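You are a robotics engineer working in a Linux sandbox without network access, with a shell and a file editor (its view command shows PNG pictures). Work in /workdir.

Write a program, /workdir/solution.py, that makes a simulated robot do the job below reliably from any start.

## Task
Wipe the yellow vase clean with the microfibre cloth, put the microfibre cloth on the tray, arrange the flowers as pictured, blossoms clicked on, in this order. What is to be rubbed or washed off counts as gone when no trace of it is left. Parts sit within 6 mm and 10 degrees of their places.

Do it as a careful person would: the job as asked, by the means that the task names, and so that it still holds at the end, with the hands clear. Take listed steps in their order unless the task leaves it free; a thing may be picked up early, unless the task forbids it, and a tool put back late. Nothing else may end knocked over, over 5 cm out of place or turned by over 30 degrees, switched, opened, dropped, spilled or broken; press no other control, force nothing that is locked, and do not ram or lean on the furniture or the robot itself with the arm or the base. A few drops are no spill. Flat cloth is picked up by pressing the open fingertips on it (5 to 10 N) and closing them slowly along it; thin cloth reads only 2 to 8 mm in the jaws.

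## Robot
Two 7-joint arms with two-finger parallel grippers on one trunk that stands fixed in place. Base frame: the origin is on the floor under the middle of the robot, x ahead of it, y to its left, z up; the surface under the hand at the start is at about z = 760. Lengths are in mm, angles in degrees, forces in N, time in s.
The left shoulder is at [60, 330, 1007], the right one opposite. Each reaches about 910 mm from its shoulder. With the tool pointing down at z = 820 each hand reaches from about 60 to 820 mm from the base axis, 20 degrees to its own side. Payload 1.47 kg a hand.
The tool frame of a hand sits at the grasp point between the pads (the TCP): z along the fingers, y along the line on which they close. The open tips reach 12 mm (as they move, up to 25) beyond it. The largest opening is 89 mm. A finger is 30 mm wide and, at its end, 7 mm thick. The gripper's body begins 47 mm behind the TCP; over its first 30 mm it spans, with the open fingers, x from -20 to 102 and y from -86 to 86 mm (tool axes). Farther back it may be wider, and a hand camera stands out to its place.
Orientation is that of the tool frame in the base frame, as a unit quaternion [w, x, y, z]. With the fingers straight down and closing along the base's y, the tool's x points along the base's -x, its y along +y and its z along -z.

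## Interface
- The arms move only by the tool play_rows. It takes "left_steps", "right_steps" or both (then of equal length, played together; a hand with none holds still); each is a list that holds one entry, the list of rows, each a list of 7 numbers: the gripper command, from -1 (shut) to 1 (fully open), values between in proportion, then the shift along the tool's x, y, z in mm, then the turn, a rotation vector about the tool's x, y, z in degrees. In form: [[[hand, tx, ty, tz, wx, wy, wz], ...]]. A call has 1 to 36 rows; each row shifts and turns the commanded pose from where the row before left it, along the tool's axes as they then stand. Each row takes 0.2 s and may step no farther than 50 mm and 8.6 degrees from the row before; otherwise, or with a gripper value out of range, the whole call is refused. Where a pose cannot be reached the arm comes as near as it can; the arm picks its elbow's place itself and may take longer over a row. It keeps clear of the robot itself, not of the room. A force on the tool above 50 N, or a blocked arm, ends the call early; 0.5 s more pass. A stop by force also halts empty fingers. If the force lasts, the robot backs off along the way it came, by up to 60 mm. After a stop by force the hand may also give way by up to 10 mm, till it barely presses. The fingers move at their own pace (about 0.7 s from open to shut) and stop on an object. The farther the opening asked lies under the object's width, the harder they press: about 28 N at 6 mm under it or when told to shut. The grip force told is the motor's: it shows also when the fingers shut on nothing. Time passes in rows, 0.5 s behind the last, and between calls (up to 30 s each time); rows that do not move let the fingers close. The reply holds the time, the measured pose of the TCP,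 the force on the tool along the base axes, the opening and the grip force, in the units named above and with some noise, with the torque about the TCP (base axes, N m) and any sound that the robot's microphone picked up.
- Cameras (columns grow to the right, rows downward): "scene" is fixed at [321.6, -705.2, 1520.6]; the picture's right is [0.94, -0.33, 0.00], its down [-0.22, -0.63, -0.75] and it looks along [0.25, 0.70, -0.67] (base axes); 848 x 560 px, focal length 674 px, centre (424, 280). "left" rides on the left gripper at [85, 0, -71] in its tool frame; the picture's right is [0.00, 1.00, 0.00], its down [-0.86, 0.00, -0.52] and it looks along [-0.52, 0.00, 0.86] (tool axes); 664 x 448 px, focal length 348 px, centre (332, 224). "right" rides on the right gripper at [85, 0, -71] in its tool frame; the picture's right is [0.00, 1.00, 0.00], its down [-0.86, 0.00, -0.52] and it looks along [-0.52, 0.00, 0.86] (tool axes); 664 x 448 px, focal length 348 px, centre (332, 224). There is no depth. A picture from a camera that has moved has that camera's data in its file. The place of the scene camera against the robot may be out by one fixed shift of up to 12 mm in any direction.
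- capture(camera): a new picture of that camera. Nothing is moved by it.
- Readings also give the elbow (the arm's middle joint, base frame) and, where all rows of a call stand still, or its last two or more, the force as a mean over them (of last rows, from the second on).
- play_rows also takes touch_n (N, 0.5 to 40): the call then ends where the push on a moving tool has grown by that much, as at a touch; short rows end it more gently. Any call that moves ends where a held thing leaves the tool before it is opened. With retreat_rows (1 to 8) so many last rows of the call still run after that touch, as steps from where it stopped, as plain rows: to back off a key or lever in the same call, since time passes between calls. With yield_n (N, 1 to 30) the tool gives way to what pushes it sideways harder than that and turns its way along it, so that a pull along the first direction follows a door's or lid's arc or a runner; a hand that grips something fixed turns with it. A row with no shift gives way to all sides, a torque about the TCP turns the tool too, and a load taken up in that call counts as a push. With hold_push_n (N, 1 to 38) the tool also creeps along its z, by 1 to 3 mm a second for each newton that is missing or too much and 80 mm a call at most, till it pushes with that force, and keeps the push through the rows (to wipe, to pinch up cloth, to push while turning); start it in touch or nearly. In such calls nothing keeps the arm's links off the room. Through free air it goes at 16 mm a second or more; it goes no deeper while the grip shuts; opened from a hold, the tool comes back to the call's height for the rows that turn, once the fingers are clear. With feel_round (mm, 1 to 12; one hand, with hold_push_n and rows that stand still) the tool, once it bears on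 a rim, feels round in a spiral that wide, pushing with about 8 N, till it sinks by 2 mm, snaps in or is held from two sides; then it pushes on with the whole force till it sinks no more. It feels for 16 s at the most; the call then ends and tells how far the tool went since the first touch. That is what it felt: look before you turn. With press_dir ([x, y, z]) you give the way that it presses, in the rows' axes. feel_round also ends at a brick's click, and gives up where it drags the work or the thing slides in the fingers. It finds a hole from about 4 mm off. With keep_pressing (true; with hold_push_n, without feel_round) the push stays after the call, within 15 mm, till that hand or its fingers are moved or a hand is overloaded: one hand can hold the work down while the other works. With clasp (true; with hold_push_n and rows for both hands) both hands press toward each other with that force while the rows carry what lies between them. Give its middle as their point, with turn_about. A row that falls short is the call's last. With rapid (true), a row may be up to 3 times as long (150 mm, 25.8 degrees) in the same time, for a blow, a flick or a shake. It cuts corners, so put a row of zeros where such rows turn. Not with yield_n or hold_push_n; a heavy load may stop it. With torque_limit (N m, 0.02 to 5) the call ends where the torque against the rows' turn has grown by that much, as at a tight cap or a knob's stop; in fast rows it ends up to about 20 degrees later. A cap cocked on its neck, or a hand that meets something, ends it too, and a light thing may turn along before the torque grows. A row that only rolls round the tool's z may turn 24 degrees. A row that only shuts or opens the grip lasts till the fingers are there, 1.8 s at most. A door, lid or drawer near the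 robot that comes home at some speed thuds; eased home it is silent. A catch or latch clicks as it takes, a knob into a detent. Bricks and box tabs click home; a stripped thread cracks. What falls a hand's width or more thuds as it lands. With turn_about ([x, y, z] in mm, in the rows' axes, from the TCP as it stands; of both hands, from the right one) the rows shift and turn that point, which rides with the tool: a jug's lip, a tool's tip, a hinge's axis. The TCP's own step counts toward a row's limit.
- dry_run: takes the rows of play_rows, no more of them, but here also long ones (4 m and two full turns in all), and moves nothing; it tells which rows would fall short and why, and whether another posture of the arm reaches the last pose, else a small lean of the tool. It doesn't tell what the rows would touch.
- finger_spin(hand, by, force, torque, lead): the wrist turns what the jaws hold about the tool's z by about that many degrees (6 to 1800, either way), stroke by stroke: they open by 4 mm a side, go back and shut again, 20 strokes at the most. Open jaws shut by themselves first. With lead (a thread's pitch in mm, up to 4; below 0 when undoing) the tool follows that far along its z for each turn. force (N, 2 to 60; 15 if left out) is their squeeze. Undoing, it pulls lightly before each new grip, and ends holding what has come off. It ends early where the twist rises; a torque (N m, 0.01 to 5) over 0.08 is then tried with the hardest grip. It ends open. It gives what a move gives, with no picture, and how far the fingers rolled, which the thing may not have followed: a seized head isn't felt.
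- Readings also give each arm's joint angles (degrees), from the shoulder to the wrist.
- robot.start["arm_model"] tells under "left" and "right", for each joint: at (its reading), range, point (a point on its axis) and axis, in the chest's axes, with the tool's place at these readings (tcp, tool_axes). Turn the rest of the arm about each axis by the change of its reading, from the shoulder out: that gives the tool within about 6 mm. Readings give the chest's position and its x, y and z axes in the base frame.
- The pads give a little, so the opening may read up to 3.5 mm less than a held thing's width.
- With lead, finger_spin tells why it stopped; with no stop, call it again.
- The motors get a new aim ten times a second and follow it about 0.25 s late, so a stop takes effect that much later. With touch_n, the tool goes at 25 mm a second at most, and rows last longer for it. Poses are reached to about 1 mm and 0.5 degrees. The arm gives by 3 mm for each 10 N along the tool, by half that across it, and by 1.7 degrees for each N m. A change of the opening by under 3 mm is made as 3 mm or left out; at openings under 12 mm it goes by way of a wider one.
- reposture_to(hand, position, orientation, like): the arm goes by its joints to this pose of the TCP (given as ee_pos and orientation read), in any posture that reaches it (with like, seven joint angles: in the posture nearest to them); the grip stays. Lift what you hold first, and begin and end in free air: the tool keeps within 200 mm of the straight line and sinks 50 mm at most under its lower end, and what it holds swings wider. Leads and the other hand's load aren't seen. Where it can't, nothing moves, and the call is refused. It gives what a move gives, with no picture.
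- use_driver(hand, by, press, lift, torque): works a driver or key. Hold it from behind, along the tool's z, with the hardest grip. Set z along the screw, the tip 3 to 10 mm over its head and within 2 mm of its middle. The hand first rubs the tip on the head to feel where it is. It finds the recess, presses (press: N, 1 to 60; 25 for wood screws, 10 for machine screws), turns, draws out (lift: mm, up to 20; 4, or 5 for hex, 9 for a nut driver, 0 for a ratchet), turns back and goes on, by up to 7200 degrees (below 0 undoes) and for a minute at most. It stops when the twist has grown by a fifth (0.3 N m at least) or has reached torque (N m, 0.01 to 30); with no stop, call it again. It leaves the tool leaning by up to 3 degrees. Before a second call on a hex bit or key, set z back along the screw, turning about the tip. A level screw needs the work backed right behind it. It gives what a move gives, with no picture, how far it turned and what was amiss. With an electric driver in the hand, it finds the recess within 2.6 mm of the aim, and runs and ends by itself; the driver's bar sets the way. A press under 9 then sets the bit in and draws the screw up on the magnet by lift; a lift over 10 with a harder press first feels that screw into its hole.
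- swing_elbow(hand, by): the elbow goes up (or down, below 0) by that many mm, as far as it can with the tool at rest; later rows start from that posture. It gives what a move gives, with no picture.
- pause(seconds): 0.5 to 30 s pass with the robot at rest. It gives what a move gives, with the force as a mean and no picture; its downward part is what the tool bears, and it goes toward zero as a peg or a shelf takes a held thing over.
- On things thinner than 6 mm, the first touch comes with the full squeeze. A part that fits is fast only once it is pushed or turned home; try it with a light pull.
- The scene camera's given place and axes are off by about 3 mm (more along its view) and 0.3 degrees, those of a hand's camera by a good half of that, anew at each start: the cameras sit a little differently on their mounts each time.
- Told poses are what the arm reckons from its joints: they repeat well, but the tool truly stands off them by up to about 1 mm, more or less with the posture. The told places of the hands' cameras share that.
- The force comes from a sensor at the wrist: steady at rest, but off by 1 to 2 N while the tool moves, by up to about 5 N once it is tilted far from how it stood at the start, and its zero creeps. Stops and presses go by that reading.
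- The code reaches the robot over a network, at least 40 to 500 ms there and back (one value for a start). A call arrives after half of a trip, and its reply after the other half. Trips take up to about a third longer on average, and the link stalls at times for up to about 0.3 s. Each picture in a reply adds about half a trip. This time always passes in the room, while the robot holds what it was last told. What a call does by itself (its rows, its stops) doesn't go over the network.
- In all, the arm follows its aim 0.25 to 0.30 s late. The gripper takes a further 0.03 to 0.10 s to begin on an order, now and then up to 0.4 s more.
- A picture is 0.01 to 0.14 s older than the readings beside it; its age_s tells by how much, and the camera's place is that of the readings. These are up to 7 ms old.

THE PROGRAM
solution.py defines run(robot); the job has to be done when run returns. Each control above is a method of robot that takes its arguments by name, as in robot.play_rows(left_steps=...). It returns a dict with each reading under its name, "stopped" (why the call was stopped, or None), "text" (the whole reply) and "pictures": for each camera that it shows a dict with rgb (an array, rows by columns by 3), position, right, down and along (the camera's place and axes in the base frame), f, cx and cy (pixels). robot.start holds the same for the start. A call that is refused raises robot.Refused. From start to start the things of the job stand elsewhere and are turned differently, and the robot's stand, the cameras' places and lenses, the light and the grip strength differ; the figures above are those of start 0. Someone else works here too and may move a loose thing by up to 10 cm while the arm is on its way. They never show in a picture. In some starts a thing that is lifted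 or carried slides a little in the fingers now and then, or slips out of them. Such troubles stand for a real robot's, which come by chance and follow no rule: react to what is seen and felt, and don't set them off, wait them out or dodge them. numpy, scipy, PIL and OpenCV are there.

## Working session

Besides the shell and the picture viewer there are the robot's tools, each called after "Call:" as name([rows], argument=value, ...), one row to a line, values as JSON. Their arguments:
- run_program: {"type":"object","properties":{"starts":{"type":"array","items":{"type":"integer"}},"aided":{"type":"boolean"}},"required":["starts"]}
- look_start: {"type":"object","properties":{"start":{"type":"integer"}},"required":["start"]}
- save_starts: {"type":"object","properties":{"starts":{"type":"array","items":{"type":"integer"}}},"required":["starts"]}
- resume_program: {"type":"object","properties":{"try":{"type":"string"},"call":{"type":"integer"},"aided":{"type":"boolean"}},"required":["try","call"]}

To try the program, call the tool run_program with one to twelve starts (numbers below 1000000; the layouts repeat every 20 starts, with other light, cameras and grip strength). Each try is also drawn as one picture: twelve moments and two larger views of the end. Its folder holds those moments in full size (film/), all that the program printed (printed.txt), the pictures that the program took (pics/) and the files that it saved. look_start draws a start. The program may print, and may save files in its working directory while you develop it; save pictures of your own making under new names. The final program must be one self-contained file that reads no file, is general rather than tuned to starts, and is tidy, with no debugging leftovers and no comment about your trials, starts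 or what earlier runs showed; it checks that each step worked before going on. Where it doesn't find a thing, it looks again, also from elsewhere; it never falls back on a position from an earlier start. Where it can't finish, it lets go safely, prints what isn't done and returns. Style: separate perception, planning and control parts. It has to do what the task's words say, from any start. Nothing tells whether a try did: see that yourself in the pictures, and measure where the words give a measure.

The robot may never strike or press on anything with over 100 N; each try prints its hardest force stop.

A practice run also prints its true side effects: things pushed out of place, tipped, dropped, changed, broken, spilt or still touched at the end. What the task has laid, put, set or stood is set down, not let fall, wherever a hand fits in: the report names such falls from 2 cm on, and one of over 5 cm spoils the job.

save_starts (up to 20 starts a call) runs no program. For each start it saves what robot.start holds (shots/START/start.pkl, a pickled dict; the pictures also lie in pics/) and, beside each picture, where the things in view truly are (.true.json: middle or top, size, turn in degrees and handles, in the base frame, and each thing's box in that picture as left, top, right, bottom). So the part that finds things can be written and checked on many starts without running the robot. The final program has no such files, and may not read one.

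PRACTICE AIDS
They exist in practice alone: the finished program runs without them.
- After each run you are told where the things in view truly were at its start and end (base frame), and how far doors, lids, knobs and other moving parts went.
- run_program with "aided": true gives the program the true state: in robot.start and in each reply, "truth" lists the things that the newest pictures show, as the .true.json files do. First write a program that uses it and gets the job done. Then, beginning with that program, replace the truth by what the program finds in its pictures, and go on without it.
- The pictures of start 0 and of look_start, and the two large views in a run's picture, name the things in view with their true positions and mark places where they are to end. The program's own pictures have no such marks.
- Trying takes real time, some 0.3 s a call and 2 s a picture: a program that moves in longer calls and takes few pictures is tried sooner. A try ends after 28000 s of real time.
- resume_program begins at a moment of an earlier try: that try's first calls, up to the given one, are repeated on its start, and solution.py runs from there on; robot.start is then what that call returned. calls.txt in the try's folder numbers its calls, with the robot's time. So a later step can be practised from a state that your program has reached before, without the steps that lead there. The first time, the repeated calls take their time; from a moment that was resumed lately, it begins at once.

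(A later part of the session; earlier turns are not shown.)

```bash
cd /workdir; sed -n 1,330p src/c_see.py
```

```text
# =============================================================================
# Perception: pictures, colours and the fitting of shapes
# =============================================================================
def ramp(values, low, high):
    return np.clip((values - low) / (high - low), 0, 1)


def above_neighbours(values, size):
    """The values less the median of so many pixels around."""
    values = values - np.median(values[::8, ::8])
    steps = np.clip(128 + 70 * values, 0, 255).astype(np.uint8)
    return values - (cv2.medianBlur(steps, size) - 127.5) / 70


def colour_map(name, logs):
    """How much each pixel looks like the named colour; a step of 1 is a clear edge.

    Lamps and daylight change the warmth of a surface, but hardly its tint.
    """
    red, blue, light = logs[..., 0] - logs[..., 1], logs[..., 2] - logs[..., 1], logs.mean(2)
    tint, warmth = 0.85 * red + 0.5 * blue, 0.5 * red - 0.85 * blue
    green = ramp(tint, -0.14, -0.5)
    plain = ramp(np.abs(tint + 0.05), 0.3, 0.15) * ramp(light, 3.7, 4.2)

    def above_usual(values):
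        usual = np.median(values[::4, ::4][plain[::4, ::4] > 0.5 * plain.max()])
        return plain * np.maximum(values - usual + 0.7, 0)

    makers = {
        "green": lambda: green,
        "holder": lambda: green * ramp(warmth, 0.3, 0.15),
        "cloth": lambda: ramp(red, -0.7, -0.9) * ramp(blue, 0.0, -0.1),
        "pink": lambda: ramp(np.minimum(tint, red + 0.7 * blue), 0.06, 0.28),
        "blue": lambda: ramp(blue, 0.2, 0.5),
        "stain": lambda: ramp(above_neighbours(tint + 0.5 * blue, 25), 0.02, 0.2),
        "odd": lambda: ramp(np.abs(above_neighbours(light, 61)), 0.08, 0.3) * ramp(np.abs(tint + 0.05), 0.25, 0.15),
        "gold": lambda: ramp(warmth, 0.25, 0.7) * ramp(red, 0.0, 0.15),
        "light": lambda: 1.5 * light,
        "top": lambda: ramp(light - np.percentile(light[::4, ::4], 65), -0.75, -0.35),
        "brown": lambda: 5 * np.minimum(red, 0.4),
        "any": lambda: np.dstack([3.5 * light, 5 * tint, 4 * warmth]),
        "white": lambda: above_usual(2 * light - 5 * warmth + 12 * tint),
        "yellow": lambda: above_usual(1.5 * light + 2 * warmth - 12 * tint),
        "wood": lambda: above_usual(7 * np.minimum(warmth, 0.4) + 6 * tint + 0.5 * light),
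        "pale": lambda: above_usual(1.5 * light - 5 * warmth),
    }
    return makers[name]().astype(np.float32)


class View:
    """A picture with its camera; what the given convex pieces cover counts as unseen."""

    def __init__(self, picture, pieces):
        self.position, self.focal = np.array(picture["position"], float), float(picture["f"])
        self.axes = unit([picture["right"], picture["down"], picture["along"]])
        lens = np.array([[self.focal, 0, picture["cx"] - 0.5], [0, self.focal, picture["cy"] - 0.5], [0, 0, 1]])
        self.matrix = lens @ np.hstack([self.axes, -self.axes @ self.position[:, None]])
        self.layers = [np.log(cv2.GaussianBlur(picture["rgb"].astype(np.float32), (0, 0), 0.7) + 8)]
        self.hidden, self.maps, self.masked = np.zeros(picture["rgb"].shape[:2], np.uint8), {}, {}
        for piece in pieces:
            self._hide(piece)

    def _hide(self, points):
        pixels, depths = self.project(points)
        if (depths > 20).sum() > 2:
            cv2.fillConvexPoly(self.hidden, cv2.convexHull(pixels[depths > 20].round().astype(np.int32)), 1)

    def without(self, pieces):
        """The same view with what the convex pieces cover unseen too."""
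        view = copy.copy(self)
        view.hidden, view.masked = self.hidden.copy(), {}
        for piece in pieces:
            view._hide(piece)
        return view

    def within(self, place):
        """The same view for things that are given in the frame of that place."""
        view = copy.copy(self)
        view.position, view.axes = carry(inverse(place), self.position), self.axes @ place[:3, :3]
        view.matrix = self.matrix @ place
        return view

    def shared_with(self, views):
        """A view of those colours that other views from this hand show too, which are those of its load."""
        view = copy.copy(self)
        view.layers, view.maps, view.masked = [layer for other in (self, *views) for layer in other.layers], {}, {}
        return view

    def project(self, points):
        """Pixels and depths of points."""
        scaled = points @ self.matrix[:, :3].T + self.matrix[:, 3]
        return scaled[..., :2] / np.maximum(scaled[..., 2:], 1), scaled[..., 2]

    def frames(self, points, margin=0.0):
        """Whether the points lie in the picture, or within so many mm of it."""
        pixels, depths = self.project(points)
        half = np.array(self.hidden.shape[::-1]) / 2
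        excess = (np.abs(pixels - half) - half).max(-1)
        return (depths > 20) & (excess * depths < margin * self.focal)

    def sample(self, colour, places, points):
        """The colour map at the points of a thing at each of the places; NaN where unseen."""
        if colour not in self.maps:
            self.maps[colour] = np.min([colour_map(colour, layer) for layer in self.layers], axis=0)
        if colour not in self.masked:
            self.masked[colour] = self.maps[colour].copy()
            self.masked[colour][self.hidden > 0] = np.nan
        matrices = (self.matrix @ places).astype(np.float32)
        across, down, depth = (matrices[:, i, :3] @ points.T.astype(np.float32) + matrices[:, i, 3:]
                               for i in range(3))
        scale = 1 / np.maximum(depth, 1)
        return cv2.remap(self.masked[colour], across * scale, down * scale, cv2.INTER_LINEAR, borderValue=[np.nan] * 4)

    def outline(self, place, pieces, covers, width):
        """Points just inside and outside the joint outline of convex pieces, in the thing's frame."""
        hulls, rims = [], []
        for piece in [*pieces, *covers]:
            pixels = self.project(carry(place, piece))[0]
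            order = cv2.convexHull(pixels.astype(np.float32), returnPoints=False)[:, 0]
            order = np.append(order, order[0])
            sides = np.diff(pixels[order], axis=0)
            normals = unit(sides[:, ::-1] * (1, -1))
            hulls.append((normals, dot(normals, pixels[order[:-1]])))
            run = np.append(0, np.cumsum(norm(sides)))
            stops = np.arange(0.5, int(np.clip(run[-1] / 3, 6, 70))) * run[-1] / int(np.clip(run[-1] / 3, 6, 70))
            points = np.stack([np.interp(stops, run, c) for c in piece[order].T], 1)
            rims.append((points, normals[np.searchsorted(run, stops) - 1]))
        inner, outer = [], []
        for own, (points, normals) in enumerate(rims[:len(pieces)]):
            pixels, depths = self.project(carry(place, points))
            free = np.ones(len(points), bool)
            for other, (facing, offsets) in enumerate(hulls):
                if other != own:
                    free &= ((pixels + width * normals) @ facing.T - offsets).max(1) > 0.5 * width
            steps = (normals * (width * depths / self.focal)[:, None]) @ self.axes[:2] @ place[:3, :3]
            inner.append((points - steps)[free])
            outer.append((points + steps)[free])
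        return np.vstack([*inner, pieces[0][:1]]), np.vstack([*outer, pieces[0][:1]])


@dataclass
class Cue:
    """Points of a thing that show more of a colour than their partners, or than a half.

    With the colour "any", every difference from the partners counts.
    """
    colour: str
    inner: np.ndarray
    outer: np.ndarray = None
    weight: float = 1.0


@dataclass
class Look:
    """How a thing shows in pictures: by the outline of its convex pieces and by further cues."""
    colour: str
    pieces: list
    cues: list = field(default_factory=list)
    covers: list = field(default_factory=list)
    reach: float = 60.0
    weight: float = 1.0   # how much the colour counts along the outline
    edge: float = 0.0     # how much a step of any kind counts there
    details: tuple = ()   # looks of portions that count on their own

    def cues_in(self, view, place, width):
        inner, outer = view.outline(place, self.pieces, self.covers, width)
        cues = [Cue(self.colour, inner, outer, self.weight), Cue("any", inner, outer, self.edge), *self.cues]
        return ([cue for cue in cues if cue.weight and len(cue.inner) > 1]
                + [cue for detail in self.details for cue in detail.cues_in(view, place, width)])


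def agreement(views, cues, places, reach=60.0):
    """How well each of the places agrees with the views, up to about 0.7; cues has a list for each view."""
    total, weight = np.zeros(len(places)), np.full(len(places), 1e-6)
    for view, listed in zip(views, cues):
        shown = np.flatnonzero(view.frames(origin(places), reach))
        for cue in listed:
            weight += 0.2 * cue.weight / len(views)
            for part in (shown[i:i + 20000] for i in range(0, len(shown), 20000)):
                steps = view.sample(cue.colour, places[part], cue.inner)
                if cue.outer is None:
                    steps = 2 * steps - 1
                else:
                    steps = steps - view.sample(cue.colour, places[part], cue.outer)
                if cue.colour == "any":
                    steps = norm(steps) - 0.25
                known = np.isfinite(steps)
                total[part] += cue.weight * np.tanh(1.2 * np.where(known, steps, 0)).mean(1)
                weight[part] += cue.weight * (0.1 + 0.9 * known.mean(1))
    return total / weight


def nudged(place, changes, pivot, across):
    """The place after rows of a shift and a rotation vector.

    They count along its own axes (or with y toward across), about the point at pivot on its z axis.
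    """
    sideways = axis_of(place, 0) if across is None else np.cross(across, axis_of(place))
    hinge = frame(carry(place, pivot * Z), axis_of(place), sideways)
    moves = pose(changes[..., :3], Rotation.from_rotvec(changes[..., 3:], degrees=True).as_matrix())
    return hinge @ moves @ inverse(hinge) @ place


def match(views, look, place):
    """How well the views agree with a thing at that place."""
    return float(agreement(views, [look.cues_in(view, place, 1.5) for view in views], place[None], np.inf)[0])


def fit(views, look, place, spread, pivot=0.0, across=None, stiffness=0.01,
        widths=(4, 3, 2.5, 2, 1.5, 1.5, 1, 1, 1, 1), start=None):
    """The pose near the given one that agrees best with the views, and that agreement.

    spread tells how far the pose may be off, as a row for nudged; start, in shares of it, narrows
    the search. Widths are the cues' sizes in pixels, round by round.
    """
    views = [view for view in views if view.frames(carry(place, pivot * Z), look.reach)]
    if not views:
        return place, 0.0
    random, spread = np.random.default_rng(0), np.array(spread, float)
    mean, scatter = (np.zeros(6), np.eye(6)) if start is None else (start, 0.12 * np.eye(6))
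    for width in widths:
        cues = [look.cues_in(view, nudged(place, mean * spread, pivot, across), width) for view in views]
        trials = random.multivariate_normal(mean, scatter, 150) * (spread > 0)
        scores = agreement(views, cues, nudged(place, trials * spread, pivot, across), np.inf)
        best = trials[np.argsort(stiffness * dot(trials, trials) - scores)[:15]]
        scatter = 0.3 * scatter + 0.7 * (best - mean).T @ (best - mean) / len(best)
        mean = best.mean(0)
    place = nudged(place, mean * spread, pivot, across)
    return place, match(views, look, place)


def leading(places, scores, count, apart, points=np.zeros((1, 3))):
    """Indices of the best places whose given points keep apart."""
    order, chosen = np.argsort(-scores)[:4000], []
    spots = carry(places[order], points)
    while len(order) and len(chosen) < count:
        chosen.append(order[0])
        distances = norm(spots - spots[0]).mean(1)
        order, spots = order[distances > apart], spots[distances > apart]
    return chosen


def search(views, cues, places, count, apart, reach=60.0, **options):
    """The best of many places, by cues that are alike in all views."""
    scores = agreement(views, [cues] * len(views), places, reach)
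    return places[leading(places, scores, count, apart, **options)]


# =============================================================================
# Perception: how the things look
# =============================================================================
def rod(radius, low, high):
    return np.vstack([ring(radius, low), ring(radius, high)])


def along(*heights):
    return np.multiply.outer(np.array(heights, float), Z)


def slab(size, low, high):
    return np.stack(grid((-size[0] / 2, size[0] / 2), (-size[1] / 2, size[1] / 2), (low, high)), 1)


def border(corners, width, count=8):
    """Points within and beyond the sides of a flat, upright-cornered outline."""
    share = np.linspace(0.1, 0.9, count)[:, None]
    inner, outer = [], []
    for a, b in zip(corners, np.roll(corners, 1, 0)):
        out = width * unit((a + b) / 2 - corners.mean(0))
        inner.append(a + share * (b - a) - out)
        outer.append(a + share * (b - a) + out)
    return np.vstack(inner), np.vstack(outer)


def top_corners(size):
    return np.array([(-1, -1, 2), (-1, 1, 2), (1, 1, 2), (1, -1, 2)]) * size / 2


def hole_cue(mouths, radius, weight, depth=0.0):
    """Dark holes in lighter rings."""
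    return Cue("light", carry(mouths, ring(radius, 0.0, 8)).reshape(-1, 3),
               carry(mouths, ring(0.3 * radius, -depth, 8)).reshape(-1, 3), weight)


def blossom_look(colour, edge):
    centre = Cue("gold", ring(1.2, 17.7, 8), ring(5.5, 17.7, 8), 0.35)
    return Look(colour, [TUBE, *carry(turn(Z, np.arange(5) * 72.0), PETAL)], [centre], reach=15, edge=edge)


TUBE = rod(6, 0, 17)
STEM = rod(2.25, 0, 52)
BUD = np.vstack([ring(2.5, 93), rod(BUD_WIDTH / 2, 99, BUD_TOP)])
PEG = rod(2.8, BUD_TOP, SPRIG_LENGTH)
LEAVES = np.vstack([ring(2.5, 44), ring(14, 62), ring(18, 80), ring(17, 97)])
SPRIG_BODY = Cue("green", np.vstack([along(5, 15, 25, 35, 45, 55, 65, 75, 85, 102, 108, 114),
                                    ring(5, 64, 4), ring(6, 74, 4)]), weight=0.6)
SPRIG_LOOK = Look("green", [STEM, BUD, PEG], [SPRIG_BODY], [LEAVES])
BLOSSOM_LOOKS = {"pink": blossom_look("pink", 0.0), "white": blossom_look("white", 0.6)}
HOLDER_LOOK = Look("green", [rod(38, 21, 25), rod(28, 0, 21), *carry(HOLDER_MOUTHS, rod(6.2, -25, 0))],
                   [hole_cue(HOLDER_MOUTHS, 4.8, 1.0, 1.5),
                    Cue("light", ring(28.5, 25, 24), ring(24.5, 25, 24), 0.3)], reach=20)
VASE_THROAT = Cue("light", ring(32, 137), ring(12, 120), 0.5)  # dark within the light rim
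VASE_LOOK = Look("yellow", [np.vstack([ring(r, h, 32) for r, h in zip(VASE_RADII[i:j], VASE_HEIGHTS[i:j])])
                            for i, j in ((0, 7), (6, 9), (8, 11))], [VASE_THROAT], reach=20)
STAND_LOOK = Look("wood", [slab(STAND_SIZE, 0, STAND_SIZE[2])], [hole_cue(pose(STAND_SOCKETS), 7, 0.6)], reach=100)
TRAY_LOOK = Look("pale", [slab(TRAY_SIZE, 0, TRAY_SIZE[2])] + [
    slab(size, 0, TRAY_RIM) + (x, y, 0) for size, x, y in (
        ((4, TRAY_SIZE[1]), -179.5, 0), ((4, TRAY_SIZE[1]), 179.5, 0), ((TRAY_SIZE[0], 4), 0, 133))], reach=150)
LEAFLET_LOOK = Look("pale", [LEAFLET_FACE], reach=200)
BOTTLE_LOOK = Look("blue", [rod(BOTTLE_RADIUS - 3, 8, 130)], reach=40)
PART_LOOKS = {"holder": HOLDER_LOOK, "sprig": SPRIG_LOOK, **BLOSSOM_LOOKS}
# A sprig from its side, where its top stands free; from its top, where the bud stands before the leaves;
# and from behind, where the stem's end stands free.
TOP_LOOK = Look("green", [BUD, PEG], [Cue("green", along(*range(58, 98, 4)), weight=0.3),
                                      Cue("green", along(*range(101, 117, 2)), along(*range(123, 139, 2)), 0.4)],
                [LEAVES], reach=120, edge=0.3, details=[Look("green", [PEG], covers=[BUD], weight=0.5)])
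BUD_BODY = Cue("green", np.vstack([along(65, 75, 85, 102, 108, 114), ring(4, 105, 6)]), weight=0.3)
BUD_LOOK = Look("green", [BUD, PEG], [BUD_BODY], reach=120, weight=0.3, edge=1.0,
                details=[Look("green", [piece], weight=0.0, edge=0.4) for piece in (PEG, ring(BUD_WIDTH / 2, BUD_TOP))])
STEM_LOOK = Look("green", [STEM, BUD, PEG], [Cue("green", along(*range(2, 30, 3)), along(*range(-9, -37, -3)), 0.6)],
                 [LEAVES], details=[Look("green", [rod(2.25, 0, 2)], covers=[rod(2.4, 4, 52)], weight=0.6)])
HELD_LOOKS = {"holder": HOLDER_LOOK, "sprig": STEM_LOOK,
              **{colour: replace(look, weight=0.5, edge=1.0) for colour, look in BLOSSOM_LOOKS.items()}}


# =============================================================================
# Perception: finding the things
# =============================================================================
FAINT, CLEAR, SURE = 0.18, 0.3, 0.45  # agreements: worth a closer look, confirmed, and beyond doubt
FARTHEST = 860.0                      # the hands reach no farther ahead
```

```bash
cd /workdir; sed -n 330,660p src/c_see.py; cat dev/t1.py dev/cfg.py dev/build.sh dev/mocks.sh
```

```text
FARTHEST = 860.0                      # the hands reach no farther ahead
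SURE_OF_BUD = 0.54                    # leaves have many edges, so a bud has to agree better


def spots(step, around=None, radius=150.0):
    """Points at the table's height, all over the reach of the arms or around a point."""
    if around is None:
        return np.stack(grid(np.arange(120, 1050, step), np.arange(-700, 560, step), [TABLE_Z]), 1)
    span = np.arange(-radius, radius + 1, step)
    return np.stack(grid(span + around[0], span + around[1], [TABLE_Z]), 1)


def turned(points, turns):
    """Every one of the turns at every one of the points."""
    return (pose(points)[:, None] @ turns).reshape(-1, 4, 4)


def coloured(views, colour, points, least):
    """Those of the points that show the colour in most views."""
    return points[agreement(views, [[Cue(colour, np.zeros((1, 3)))]] * len(views), pose(points), 0.0) > least]


def best_fit(views, look, places, spread, **options):
    """The best fit from several starts, and its agreement."""
    return max((fit(views, look, place, spread, **options) for place in places),
               key=lambda found: found[1], default=(None, 0.0))


def find_flat(views, look, corners, yaws):
    """A board, tray or sheet with the given corners."""
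    cue = Cue(look.colour, *border(corners, 18))
    starts = search(views, [cue], turned(spots(22), turn(Z, yaws)), 8, 60, look.reach, points=corners)
    return best_fit(views, look, starts, (14, 14, 0, 0, 0, 6), widths=(12, 10, 8, 6, 5, 4, 3, 2, 2, 1.5),
                    stiffness=0.002)


def find_stand(views):
    place, _ = find_flat(views, STAND_LOOK, top_corners(STAND_SIZE), np.arange(0, 90, 10))
    return best_fit(views, STAND_LOOK, place @ turn(Z, np.arange(4) * 90.0), (6, 6, 0, 0, 0, 2))


def find_tray(views):
    place, _ = find_flat(views, TRAY_LOOK, top_corners(TRAY_SIZE), np.arange(0, 180, 10))
    return best_fit(views, TRAY_LOOK, place @ turn(Z, (0, 180)), (5, 5, 0, 0, 0, 1.5))


def find_leaflet(views):
    return find_flat(views, LEAFLET_LOOK, LEAFLET_FACE, np.arange(-45, 46, 5))


def find_bottle(views):
    starts = search(views, [Cue("blue", rod(20, 20, 110))], pose(spots(15)), 1, 50)
    return best_fit(views, BOTTLE_LOOK, starts, (12, 12, 0, 0, 0, 0), widths=(8, 6, 4, 3, 2, 2))


def find_cloth(views):
    """The middle of the cloth on the table, and how large it is against the folded one."""
    points = coloured(views, "cloth", spots(5) + 20 * Z, 0.0)
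    if len(points) < 10:
        return None, 0.0
    points = points[norm(points - np.median(points, 0)) < 2.2 * CLOTH_RADIUS]
    return points.mean(0) - 20 * Z, len(points) * 25 / (2 * CLOTH_RADIUS) ** 2


def find_vase(views, around=None):
    points = spots(8, around)
    cues = [Cue("yellow", ring(28, 55, 12), ring(85, 10, 12)), replace(VASE_THROAT, weight=1.5)]
    starts = search(views, cues, pose(points[points[:, 0] < FARTHEST]), 8, 30, 20.0)
    place, _ = best_fit(views, VASE_LOOK, starts, (10, 10, 0, 0, 0, 0), widths=(10, 8, 6, 4, 3, 2), stiffness=0.002)
    return fit(views, VASE_LOOK, place, (2, 2, 0, 0, 0, 0), widths=(2, 2, 1.5, 1.5, 1.5))


def find_table(views):
    """The table's front right corner, with the top along its x and y."""
    front, side = np.outer(np.arange(30, 800, 30), Y), np.outer(np.arange(20, 330, 20), X)

    def edges(width):
        return [Cue("top", front + (width + 10) * X, front - width * X), Cue("top", front + 50 * X, None, 0.5),
                Cue("top", side + width * Y, side - width * Y, 0.5)]

    corners = spots(20)
    place = search(views, edges(22), turned(corners[corners[:, 0] < 500], turn(Z, np.arange(-15, 16, 3))), 1, 1, 400)
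    band = Cue("brown", np.vstack([front + 4 * X] * 2), np.vstack([front + 18 * X, front - 10 * X]), 2.0)
    dx, dy, yaw = grid(np.arange(-24, 121, 3), np.arange(-24, 25, 6), np.arange(-4, 4.1, 0.5))
    places = place @ pose(np.outer(dx, X) + np.outer(dy, Y)) @ turn(Z, yaw)
    return search(views, [*edges(5), band], places, 1, 1, 400)[0]


@dataclass
class Ground:
    """The poses of what stands about on the table."""
    table: np.ndarray
    stand: np.ndarray
    tray: np.ndarray
    leaflet: np.ndarray
    bottle: np.ndarray

    @classmethod
    def find(cls, views, known=None):
        """Find it all; what is hidden now counts as unmoved, if it is known."""
        places = {"table": known.table if known else find_table(views)}
        for name, finder, least in (("stand", find_stand, 0.25), ("tray", find_tray, 0.25),
                                    ("leaflet", find_leaflet, 0.2), ("bottle", find_bottle, 0.08)):
            place, score = finder(views)
            if score < least and not known:
                raise Trouble(f"the {name} is not seen")
            places[name] = place if score >= least else getattr(known, name)
        return cls(**places)

    def inside(self, points):
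        """How far the points lie within the table's edges."""
        on_table = carry(inverse(self.table), points)
        return np.minimum(on_table[..., :2].min(-1), TABLE_WIDTH - on_table[..., 1])

    def height(self, points, margin=0.0):
        """The height of the surface under the points, with the stand and the tray grown by a margin."""
        heights = np.full(np.shape(points)[:-1], TABLE_Z)
        for place, size in ((self.tray, TRAY_SIZE), (self.stand, STAND_SIZE)):
            inside = (np.abs(carry(inverse(place), points))[..., :2] < size[:2] / 2 + margin).all(-1)
            heights = np.where(inside, TABLE_Z + size[2], heights)
        return heights

    def settle(self, part):
        """Lift the part's pose out of the surface that it lies on."""
        points = carry(part.place, np.vstack(PART_LOOKS[part.kind].pieces))
        part.place = shifted(part.place, np.clip((self.height(points, -5) - points[:, 2]).max(), 0, 5) * Z)
        return part

    def open_spots(self, step, around=None, radius=150.0, margin=-25.0):
        """Points on the surfaces where a loose thing may lie; near an edge on both levels."""
        points = spots(step, around, radius)
        by_leaflet = carry(inverse(self.leaflet), points)
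        points = points[(self.inside(points) > margin) & (points[:, 0] < FARTHEST)
                        & ((by_leaflet[:, 0] < LEAFLET_FACE[0, 0] - margin)
                           | (np.abs(by_leaflet[:, 1]) > LEAFLET_FACE[1, 1] + margin))]
        levels = [points * (1, 1, 0) + np.outer(self.height(points, edge), Z) for edge in (-20, 20)]
        return np.unique(np.vstack(levels), axis=0)


def holder_finder(views, kind, points):
    """A search for the holder, upright or leaning, with its underside near one of the points."""
    places = pose(coloured(views, "green", points + 25 * Z, 0.0) - 25 * Z)
    rough = replace(PART_LOOKS[kind], cues=[])
    leans = np.vstack([[np.eye(4)], turn(heading(np.arange(0, 360, 45)), 12)])
    variants = (pose(25 * Z) @ leans[:, None] @ turn(Z, np.arange(0, 90, 10)) @ pose(-25 * Z)).reshape(-1, 4, 4)

    def best(views):
        starts = search(views, [Cue("holder", ring(32, 25), ring(46, 20))], places, 2, 30, 0.0)
        place, _ = best_fit(views, rough, starts, (5, 5, 6, 12, 12, 0), pivot=25, widths=(5, 4, 3, 3, 2, 2))
        if place is None:
            return None, 0.0
        starts = search(views, HOLDER_LOOK.cues, place @ variants, 4, 6, points=origin(HOLDER_MOUTHS))
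        return best_fit(views, HOLDER_LOOK, starts, (2, 2, 3, 7, 7, 6), pivot=25)

    return best


def sprig_finder(views, kind, points):
    """A search for a sprig that stands or lies with its leaves over one of the points."""
    line = along(5, 15, 25, 35, 104, 112)
    cues = [SPRIG_BODY, Cue("green", np.vstack([line, line]), np.vstack([line + 10 * Y, line - 10 * Y]))]
    postures = []
    for height, elevation, step in ((14, 8, 10), (28, 22, 10), (20, -19, 10), (64, 85, 60)):
        ways = frame(np.zeros(3), heading(np.arange(0, 360, step), elevation)) @ pose(-65 * Z)
        places = turned(coloured(views, "green", points + height * Z, 0.0), ways)
        postures.append(places[np.argsort(-agreement(views, [cues] * len(views), places))[:1500]])

    def best(views):
        starts = np.vstack([search(views, cues, places, 2, 15, points=along(0, 118)) for places in postures])
        starts = search(views, cues, starts, 6, 5, points=along(0, 118))
        return best_fit(views, PART_LOOKS[kind], starts, (5, 3, 4, 5, 7, 0), pivot=60)

    return best


def blossom_finder(views, colour, points):
    """A search for a blossom of that colour that stands or lies at one of the points."""
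    look = PART_LOOKS[colour]
    upright = turn(Z, np.arange(0, 72, 12))
    lying = tipped(np.arange(0, 360, 15))
    body = np.vstack([ring(5, 14, 8), ring(10, 18, 8)])
    blobs = [([Cue(colour, body, ring(25, 12)), Cue("gold", ring(1.2, 16, 8), ring(6.5, 16, 8), 0.5)], colour)]
    if colour == "white":  # seen from its shaded side, it is darker than the table
        blobs.append(([Cue("odd", body, ring(28, 12))], "odd"))
    blobs = [(cues, pose(coloured(views, name, points + 15 * Z, -0.1) - 15 * Z)) for cues, name in blobs]
    shape = [Cue(colour, np.vstack([ring(3, 3, 6), ring(3, 9, 6)]), np.vstack([ring(13, 3, 6), ring(9, -7, 6)])),
             Cue(colour, ring(13.5, 21.5, 15), ring(21, 24, 15)), *look.cues]

    def best(views):
        found = []
        seeds = [origin(search(views, cues, places, 3 if colour == "pink" else 12, 15, 0.0)) for cues, places in blobs]
        for middle in (seed for rank in itertools.zip_longest(*seeds) for seed in rank if seed is not None):
            near = points[norm(points - middle) < 13]
            for ways, tries, spread in ((upright, 1, (2.5, 2.5, 2, 3, 3, 14)), (lying, 2, (2, 3, 3, 8, 4, 16))):
                starts = search(views, shape, turned(near, ways), tries, 7, 0.0, points=along(0, 22))
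                found.append(best_fit(views, look, starts, spread, pivot=15))
            if max(score for _, score in found) > SURE:
                break
        return max(found, key=lambda pair: pair[1], default=(None, 0.0))

    return best


def part_pieces(parts):
    """Convex pieces that cover the parts with a little to spare."""
    return [carry(part.place, piece + 2 * unit(piece - piece.mean(0)) + 2 * unit(piece * (1, 1, 0)))
            for part in parts for piece in (*PART_LOOKS[part.kind].pieces, *PART_LOOKS[part.kind].covers)]


def blanked(views, pieces):
    return [view.without(pieces) for view in views]


def find_parts(views, kind, points, count):
    """Up to so many parts of a kind, the clearest first; each is blanked out before the next is looked for."""
    best = {"holder": holder_finder, "sprig": sprig_finder}.get(kind, blossom_finder)(views, kind, points)
    found = []
    for _ in range(count):
        part = Part(kind, *best(views))
        if part.score < FAINT:
            break
        if kind == "sprig" or all(norm(part.middle() - other.middle()) > 20 for other in found):
            found.append(part)
        views = blanked(views, part_pieces([part]))
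    return found


def refit_part(views, part, size=1.0):
    """The part as the views show it near its pose."""
    spread = {"holder": (3, 3, 3, 4, 4, 5), "sprig": (3, 3, 3, 4, 4, 0)}.get(part.kind, (2.5, 2.5, 2.5, 4, 4, 8))
    return Part(part.kind, *fit(views, PART_LOOKS[part.kind], part.place, np.multiply(spread, size),
                                PART_MIDDLES[part.kind]))


def track(views, look, place, spread, pivot, across=None):
    """The pose of a thing that was last known at that place, and its agreement; it may have slid far."""
    trials = np.random.default_rng(0).normal(size=(12000, 6)) * np.outer(np.linspace(0.3, 2.5, 12000), np.sign(spread))
    places = nudged(place, trials * spread, pivot, across)
    scores = agreement(views, [look.cues_in(view, place, 2.5) for view in views], places, np.inf)
    best = None
    for i in leading(places, scores - 0.03 * norm(trials), 4, 3, np.vstack(look.pieces)[::8]):
        found = fit(views, look, place, spread, pivot, across, 0.007, (2.5, 2, 2, 1.5, 1.5, 1, 1, 1, 1, 1), trials[i])
        best = found if best is None or found[1] > best[1] + 0.02 else best
    return best


def find_held(seen, part, grip):
    """The part as it sits in the fingers, from views of that hand with their tool poses."""
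    views = [view.within(tool) for view, tool in seen]
    if part.kind == "sprig":  # its end stands free only if the green behind it is taken away
        views = [views[-1].shared_with(views[:-1])]
    return Part(part.kind, *track(views, HELD_LOOKS[part.kind], part.place, grip.slack, grip.heights[0], Y))


def find_standing(views, place, ground):
    """A sprig that stands on the ground about so; from above, its leaves hide all but its bud."""
    sight = carry(place, BUD_TOP * Z) - views[-1].position
    start = shifted(place, sight * (ground.height(origin(place)) - origin(place)[2]) / sight[2])
    return Part("sprig", *track(views, BUD_LOOK, start, (3, 3, 0, 1.5, 1.5, 0), BUD_TOP))


def find_planted(views, look, seat, least):
    """The pose of a sprig that stands in its seat, where it may lean; or None if it agrees less than asked."""
    place, score = track(views, look, seat, (0, 0, 1.5, 2.2, 2.2, 0), SPRIG_SINKS / 2)
    in_seat = angle_between(axis_of(place), axis_of(seat)) < 7.5 and norm(origin(place) - origin(seat)) < 6
    return place if score > least and in_seat else None


def find_crowned(views, colour, seat):
    """The pose of a sprig in its seat, by the blossom on it and turned as that is; or None."""
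    look, crown = replace(BLOSSOM_LOOKS[colour], reach=120), pose(BUD_TOP * Z)
    place, score = track(views, look, seat @ crown, (0, 0, 1.5, 2.5, 2.5, 16), SPRIG_SINKS / 2 - BUD_TOP)
    return place @ inverse(crown) if score > CLEAR and angle_between(axis_of(place), axis_of(seat)) < 10 else None


def find_shown(views, sprig, grip, closing):
    """A sprig that a hand holds from its side, by its top; it may have swung about the line of closing."""
    found = None
    for swing in (1, 4):
        spread = np.add(grip.slack, (1, 1, 1, 1, 0, 0)) * (1, 1, 1, 1, swing, 0)
        part = Part("sprig", *track(views, TOP_LOOK, sprig.place, spread, grip.heights[0], closing))
        found = part if found is None or part.score > found.score + 0.03 else found
    return found


@dataclass
class Mark:
    """A mark on the vase's wall: its middle and its half sizes, as azimuth and height."""
    azimuth: float
    height: float
    sweep: float
    rise: float


def covered(seen, mark):
    """Whether the azimuths that are seen take in the whole mark."""
    wanted = mark.azimuth + np.linspace(-1, 1, 5)[:, None] * (mark.sweep + 10)
    return bool((np.abs(wrap(seen - wanted)).min(1, initial=180) < 2).all())


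def find_mark(views, vase, least, within=None):
    """The largest mark of at least so many mm2 on the vase, or None; and the azimuths that are seen well."""
    azimuths, heights = grid(np.arange(0, 360, 1.5), np.arange(24, 126, 1.5))
    points = origin(vase) + vase_radius(heights)[:, None] * heading(azimuths) + np.outer(heights, Z)
    slope = np.degrees(np.arctan((vase_radius(heights - 6) - vase_radius(heights + 6)) / 12))
    stain, best = np.zeros(len(points)), np.full(len(points), 0.3)
    for view in views:
        sight = view.position - points
        at_rim = points - origin(vase) + sight * ((VASE_HEIGHTS[-1] - heights) / sight[:, 2])[:, None]
        facing = dot(unit(sight), heading(azimuths, slope)) * (norm(at_rim[:, :2]) > VASE_RADII[-1] + 5)
        values = view.sample("stain", pose()[None], points)[0]
        better = (facing > best) & np.isfinite(values)
        stain[better], best[better] = values[better], facing[better]
    seen = (best > 0.3)[(heights > 55) & (heights < 100)].reshape(240, -1).mean(1) > 0.7
    if within:
        stain *= np.abs(wrap(azimuths - within.azimuth)) < within.sweep + 15
    marked = (stain > 0.5).reshape(240, -1)
    centre = 1.5 * ndimage.uniform_filter1d(marked.sum(1, float), 25, mode="wrap").argmax()
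    offsets = wrap(azimuths - centre)
    chosen = marked.ravel() & (np.abs(offsets) < 35)
    if 1.8 * chosen.sum() < least:
        return None, 1.5 * np.flatnonzero(seen)
    (left, right), (low, high) = (np.percentile(values[chosen], (2, 98)) for values in (offsets, heights))
    mark = Mark(centre + (left + right) / 2, (low + high) / 2, (right - left) / 2, (high - low) / 2)
    return mark, 1.5 * np.flatnonzero(seen)


import os,sys,traceback
START=int(os.getcwd().split('start')[-1]); FITS=[]; SPY=[None]; NTROUBLE=[0]
np.set_printoptions(suppress=True,precision=1)
_vi,_vw=View.__init__,View.within
def _init(s,p,pieces): _vi(s,p,pieces); s.shot=NSHOT[0]-1; s.base=pose()
def _within(s,place): v=_vw(s,place); v.base=place; return v
_vs=View.shared_with
def _shared(s,views): v=_vs(s,views); v.extra=[w.shot for w in views]; return v
View.__init__,View.within,View.shared_with=_init,_within,_shared
def lookname(look):
    if look is STEM_LOOK: return 'STEM_LOOK'
    if look.colour in('pink','white') and look.reach==120: return 'P'+look.colour
    for n,d in (('P',PART_LOOKS),('H',HELD_LOOKS)):
        for k,v in d.items():
            if v is look: return n+k
    return next((k for k,v in globals().items() if v is look and k.endswith('_LOOK')),'?')
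def vs_truth(kind,place):
    n={'white':'white b','vase':'yellow'}.get(kind,kind); T=things(SPY[0],n)
    c=carry(place,PART_MIDDLES.get(kind,72)*Z)
    if not T: return 'no truth'
    t=min(T,key=lambda t:norm(c-t['centre'])); return 'err %s tilt %.0f/%s'%(c-t['centre'],angle_between(axis_of(place),Z),t.get('tilt'))
def record(who,views,look,place,out,a,k):
    n=lookname(look); kind={'TOP_LOOK':'sprig','BUD_LOOK':'sprig','STEM_LOOK':'sprig','VASE_LOOK':'vase'}.get(n,n[1:])
    FITS.append(dict(who=who,look=n,shots=[(v.shot,v.base) for v in views],extra=getattr(views[0],'extra',[]),before=place,after=out[0],score=out[1],args=a,kw=k)); pickle.dump(FITS,open('fits.pkl','wb'))
    top={'sprig':111,'holder':50}.get(kind,22)
    log('  fit%d'%(len(FITS)-1),who,n,'%d@%d'%(len(views)+len(FITS[-1]['extra']),views[-1].shot),'%.2f'%out[1],'d',origin(out[0])-origin(place),carry(out[0],top*Z)-carry(place,top*Z),vs_truth(kind,views[-1].base@out[0]))
_fit,_track=fit,track
def fit(views,look,place,*a,**k):
    out=_fit(views,look,place,*a,**k); who=sys._getframe(1).f_code.co_name
    if who=='refit_part': who=sys._getframe(2).f_code.co_name
    if who in('near','seat','hold_vase','follow') and views: record(who,views,look,place,out,a,k)
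    return out
def track(views,look,place,*a,**k):
    out=_track(views,look,place,*a,**k); record(sys._getframe(1).f_code.co_name,views,look,place,out,a,k); return out
def spy_on(cls,name,before=None,after=None):
    f=cls.__dict__[name]; static=isinstance(f,staticmethod); f=f.__func__ if static else f
    def g(*a,**k):
        if before: log(name.upper(),*before(*a,**k))
        r=f(*a,**k)
        if after: log(' ',name,'->',*after(r,*a,**k))
        return r
    setattr(cls,name,staticmethod(g) if static else g)
def show(p): return '%s %.2f %s %s'%(p.kind,p.score,p.middle().round(),vs_truth(p.kind,p.place))
def show_plan(p): return (p.side[0],p.grip.name+str(p.grip.opening) if p.grip else '','c%.1f'%p.cost,origin(p.tool).round().astype(int).tolist(),'t%.0f'%angle_between(axis_of(p.tool),-Z),'a%.0f'%angle_between(axis_of(p.tool),-axis_of(p.part.place)) if p.part else '') if p else ('none',)
spy_on(Cell,'survey',lambda s:(),lambda r,s:['%s %.2f'%(p.kind[:2],p.score) for p in s.scene.loose])
def _rel(r,s,views,part):
    FITS.append(dict(who='relocate',look='P'+part.kind,shots=[(v.shot,v.base) for v in views],before=part.place,after=part.place,score=part.score)); pickle.dump(FITS,open('fits.pkl','wb'))
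    return 'fit%d'%(len(FITS)-1),show(part)
spy_on(Cell,'relocate',None,_rel)
spy_on(Planner,'pick',None,lambda r,*a:show_plan(r))
spy_on(Florist,'pick',lambda s,*a:a); spy_on(Florist,'hand_over',lambda s,g,a,b:show_plan(a)); spy_on(Florist,'seek',lambda s,t:(t,)); spy_on(Planner,'flank',None,lambda r,*a,**k:show_plan(r)); spy_on(Florist,'set_down',lambda s,a:(a.side,))
for n in('seat','plant','click'): spy_on(Florist,n,lambda s,arm,plan,tube:(tube,)+show_plan(plan))
spy_on(Arm,'seize',None,lambda r,s,p,g:(s.side,g.name,s.opening))
spy_on(Arm,'touch',None,lambda r,s,goal,force,**k:(r,norm(origin(goal)-origin(s.tool)),s.heard))
spy_on(Arm,'press',None,lambda r,s,force,*a,**k:(force,origin(s.tool),s.heard))
spy_on(Florist,'nudge',lambda s,t:(t,)); spy_on(Job,'check',lambda s:())
for n in('inspect','find_trace'): spy_on(Wiper,n,lambda s:(),lambda r,s:(r,))
spy_on(Wiper,'turn_vase',lambda s,t:(t,),lambda r,s,t:(s.turned,))
for n in('rub','pinch_cloth','lay_cloth','check_cloth'): spy_on(Wiper,n,lambda s,*a:())
class Enough(BaseException): pass
def print(*a):
    log('PRINT',*a)
    if str(a[0]).startswith('Trouble'):
        NTROUBLE[0]+=1
        if NTROUBLE[0]>=MAX_TROUBLE: raise Enough
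_run=run
def run(robot):
    SPY[0]=robot=Spy(robot)
    try:
        if NO_WIPE(START):
            def skip(s): s.cloth_away=s.clean=True
            Wiper.advance=Wiper.check_cloth=skip
        if NO_FLOWERS(START): Scene.steps_left_=Scene.steps_left; Florist.advance=lambda *a:(_ for _ in ()).throw(Enough())
        _run(robot)
    except Enough: log('ENOUGH')
    except Exception: log(traceback.format_exc())
    log('END')
MAX_TROUBLE=6
NO_WIPE=lambda s:100<=s<1000
NO_FLOWERS=lambda s:s<100
#!/bin/bash
# build.sh [dev files...]
cd /workdir/src; out=${OUT:-/workdir/solution.py}
cat [a-h]_*.py > $out
for f in "$@"; do echo >> $out; cat /workdir/dev/$f >> $out; done
python -m py_compile $out && wc -l $out
#!/bin/bash
cd /workdir/dev; L=${@:-0 1 2 3 4 5 6 7 17 9 10 11 12 13 14 15 19}
echo $L | tr ' ' '\n' | OMP_NUM_THREADS=1 xargs -P 2 -I{} sh -c 'python mock.py {} > /tmp/mock{}.txt 2>&1'
for i in $L; do echo == $i; grep -v -E "took|MOUNTED|handed|held|laid|let go" /tmp/mock$i.txt | uniq -c | cut -c1-125 | head -12; done
```

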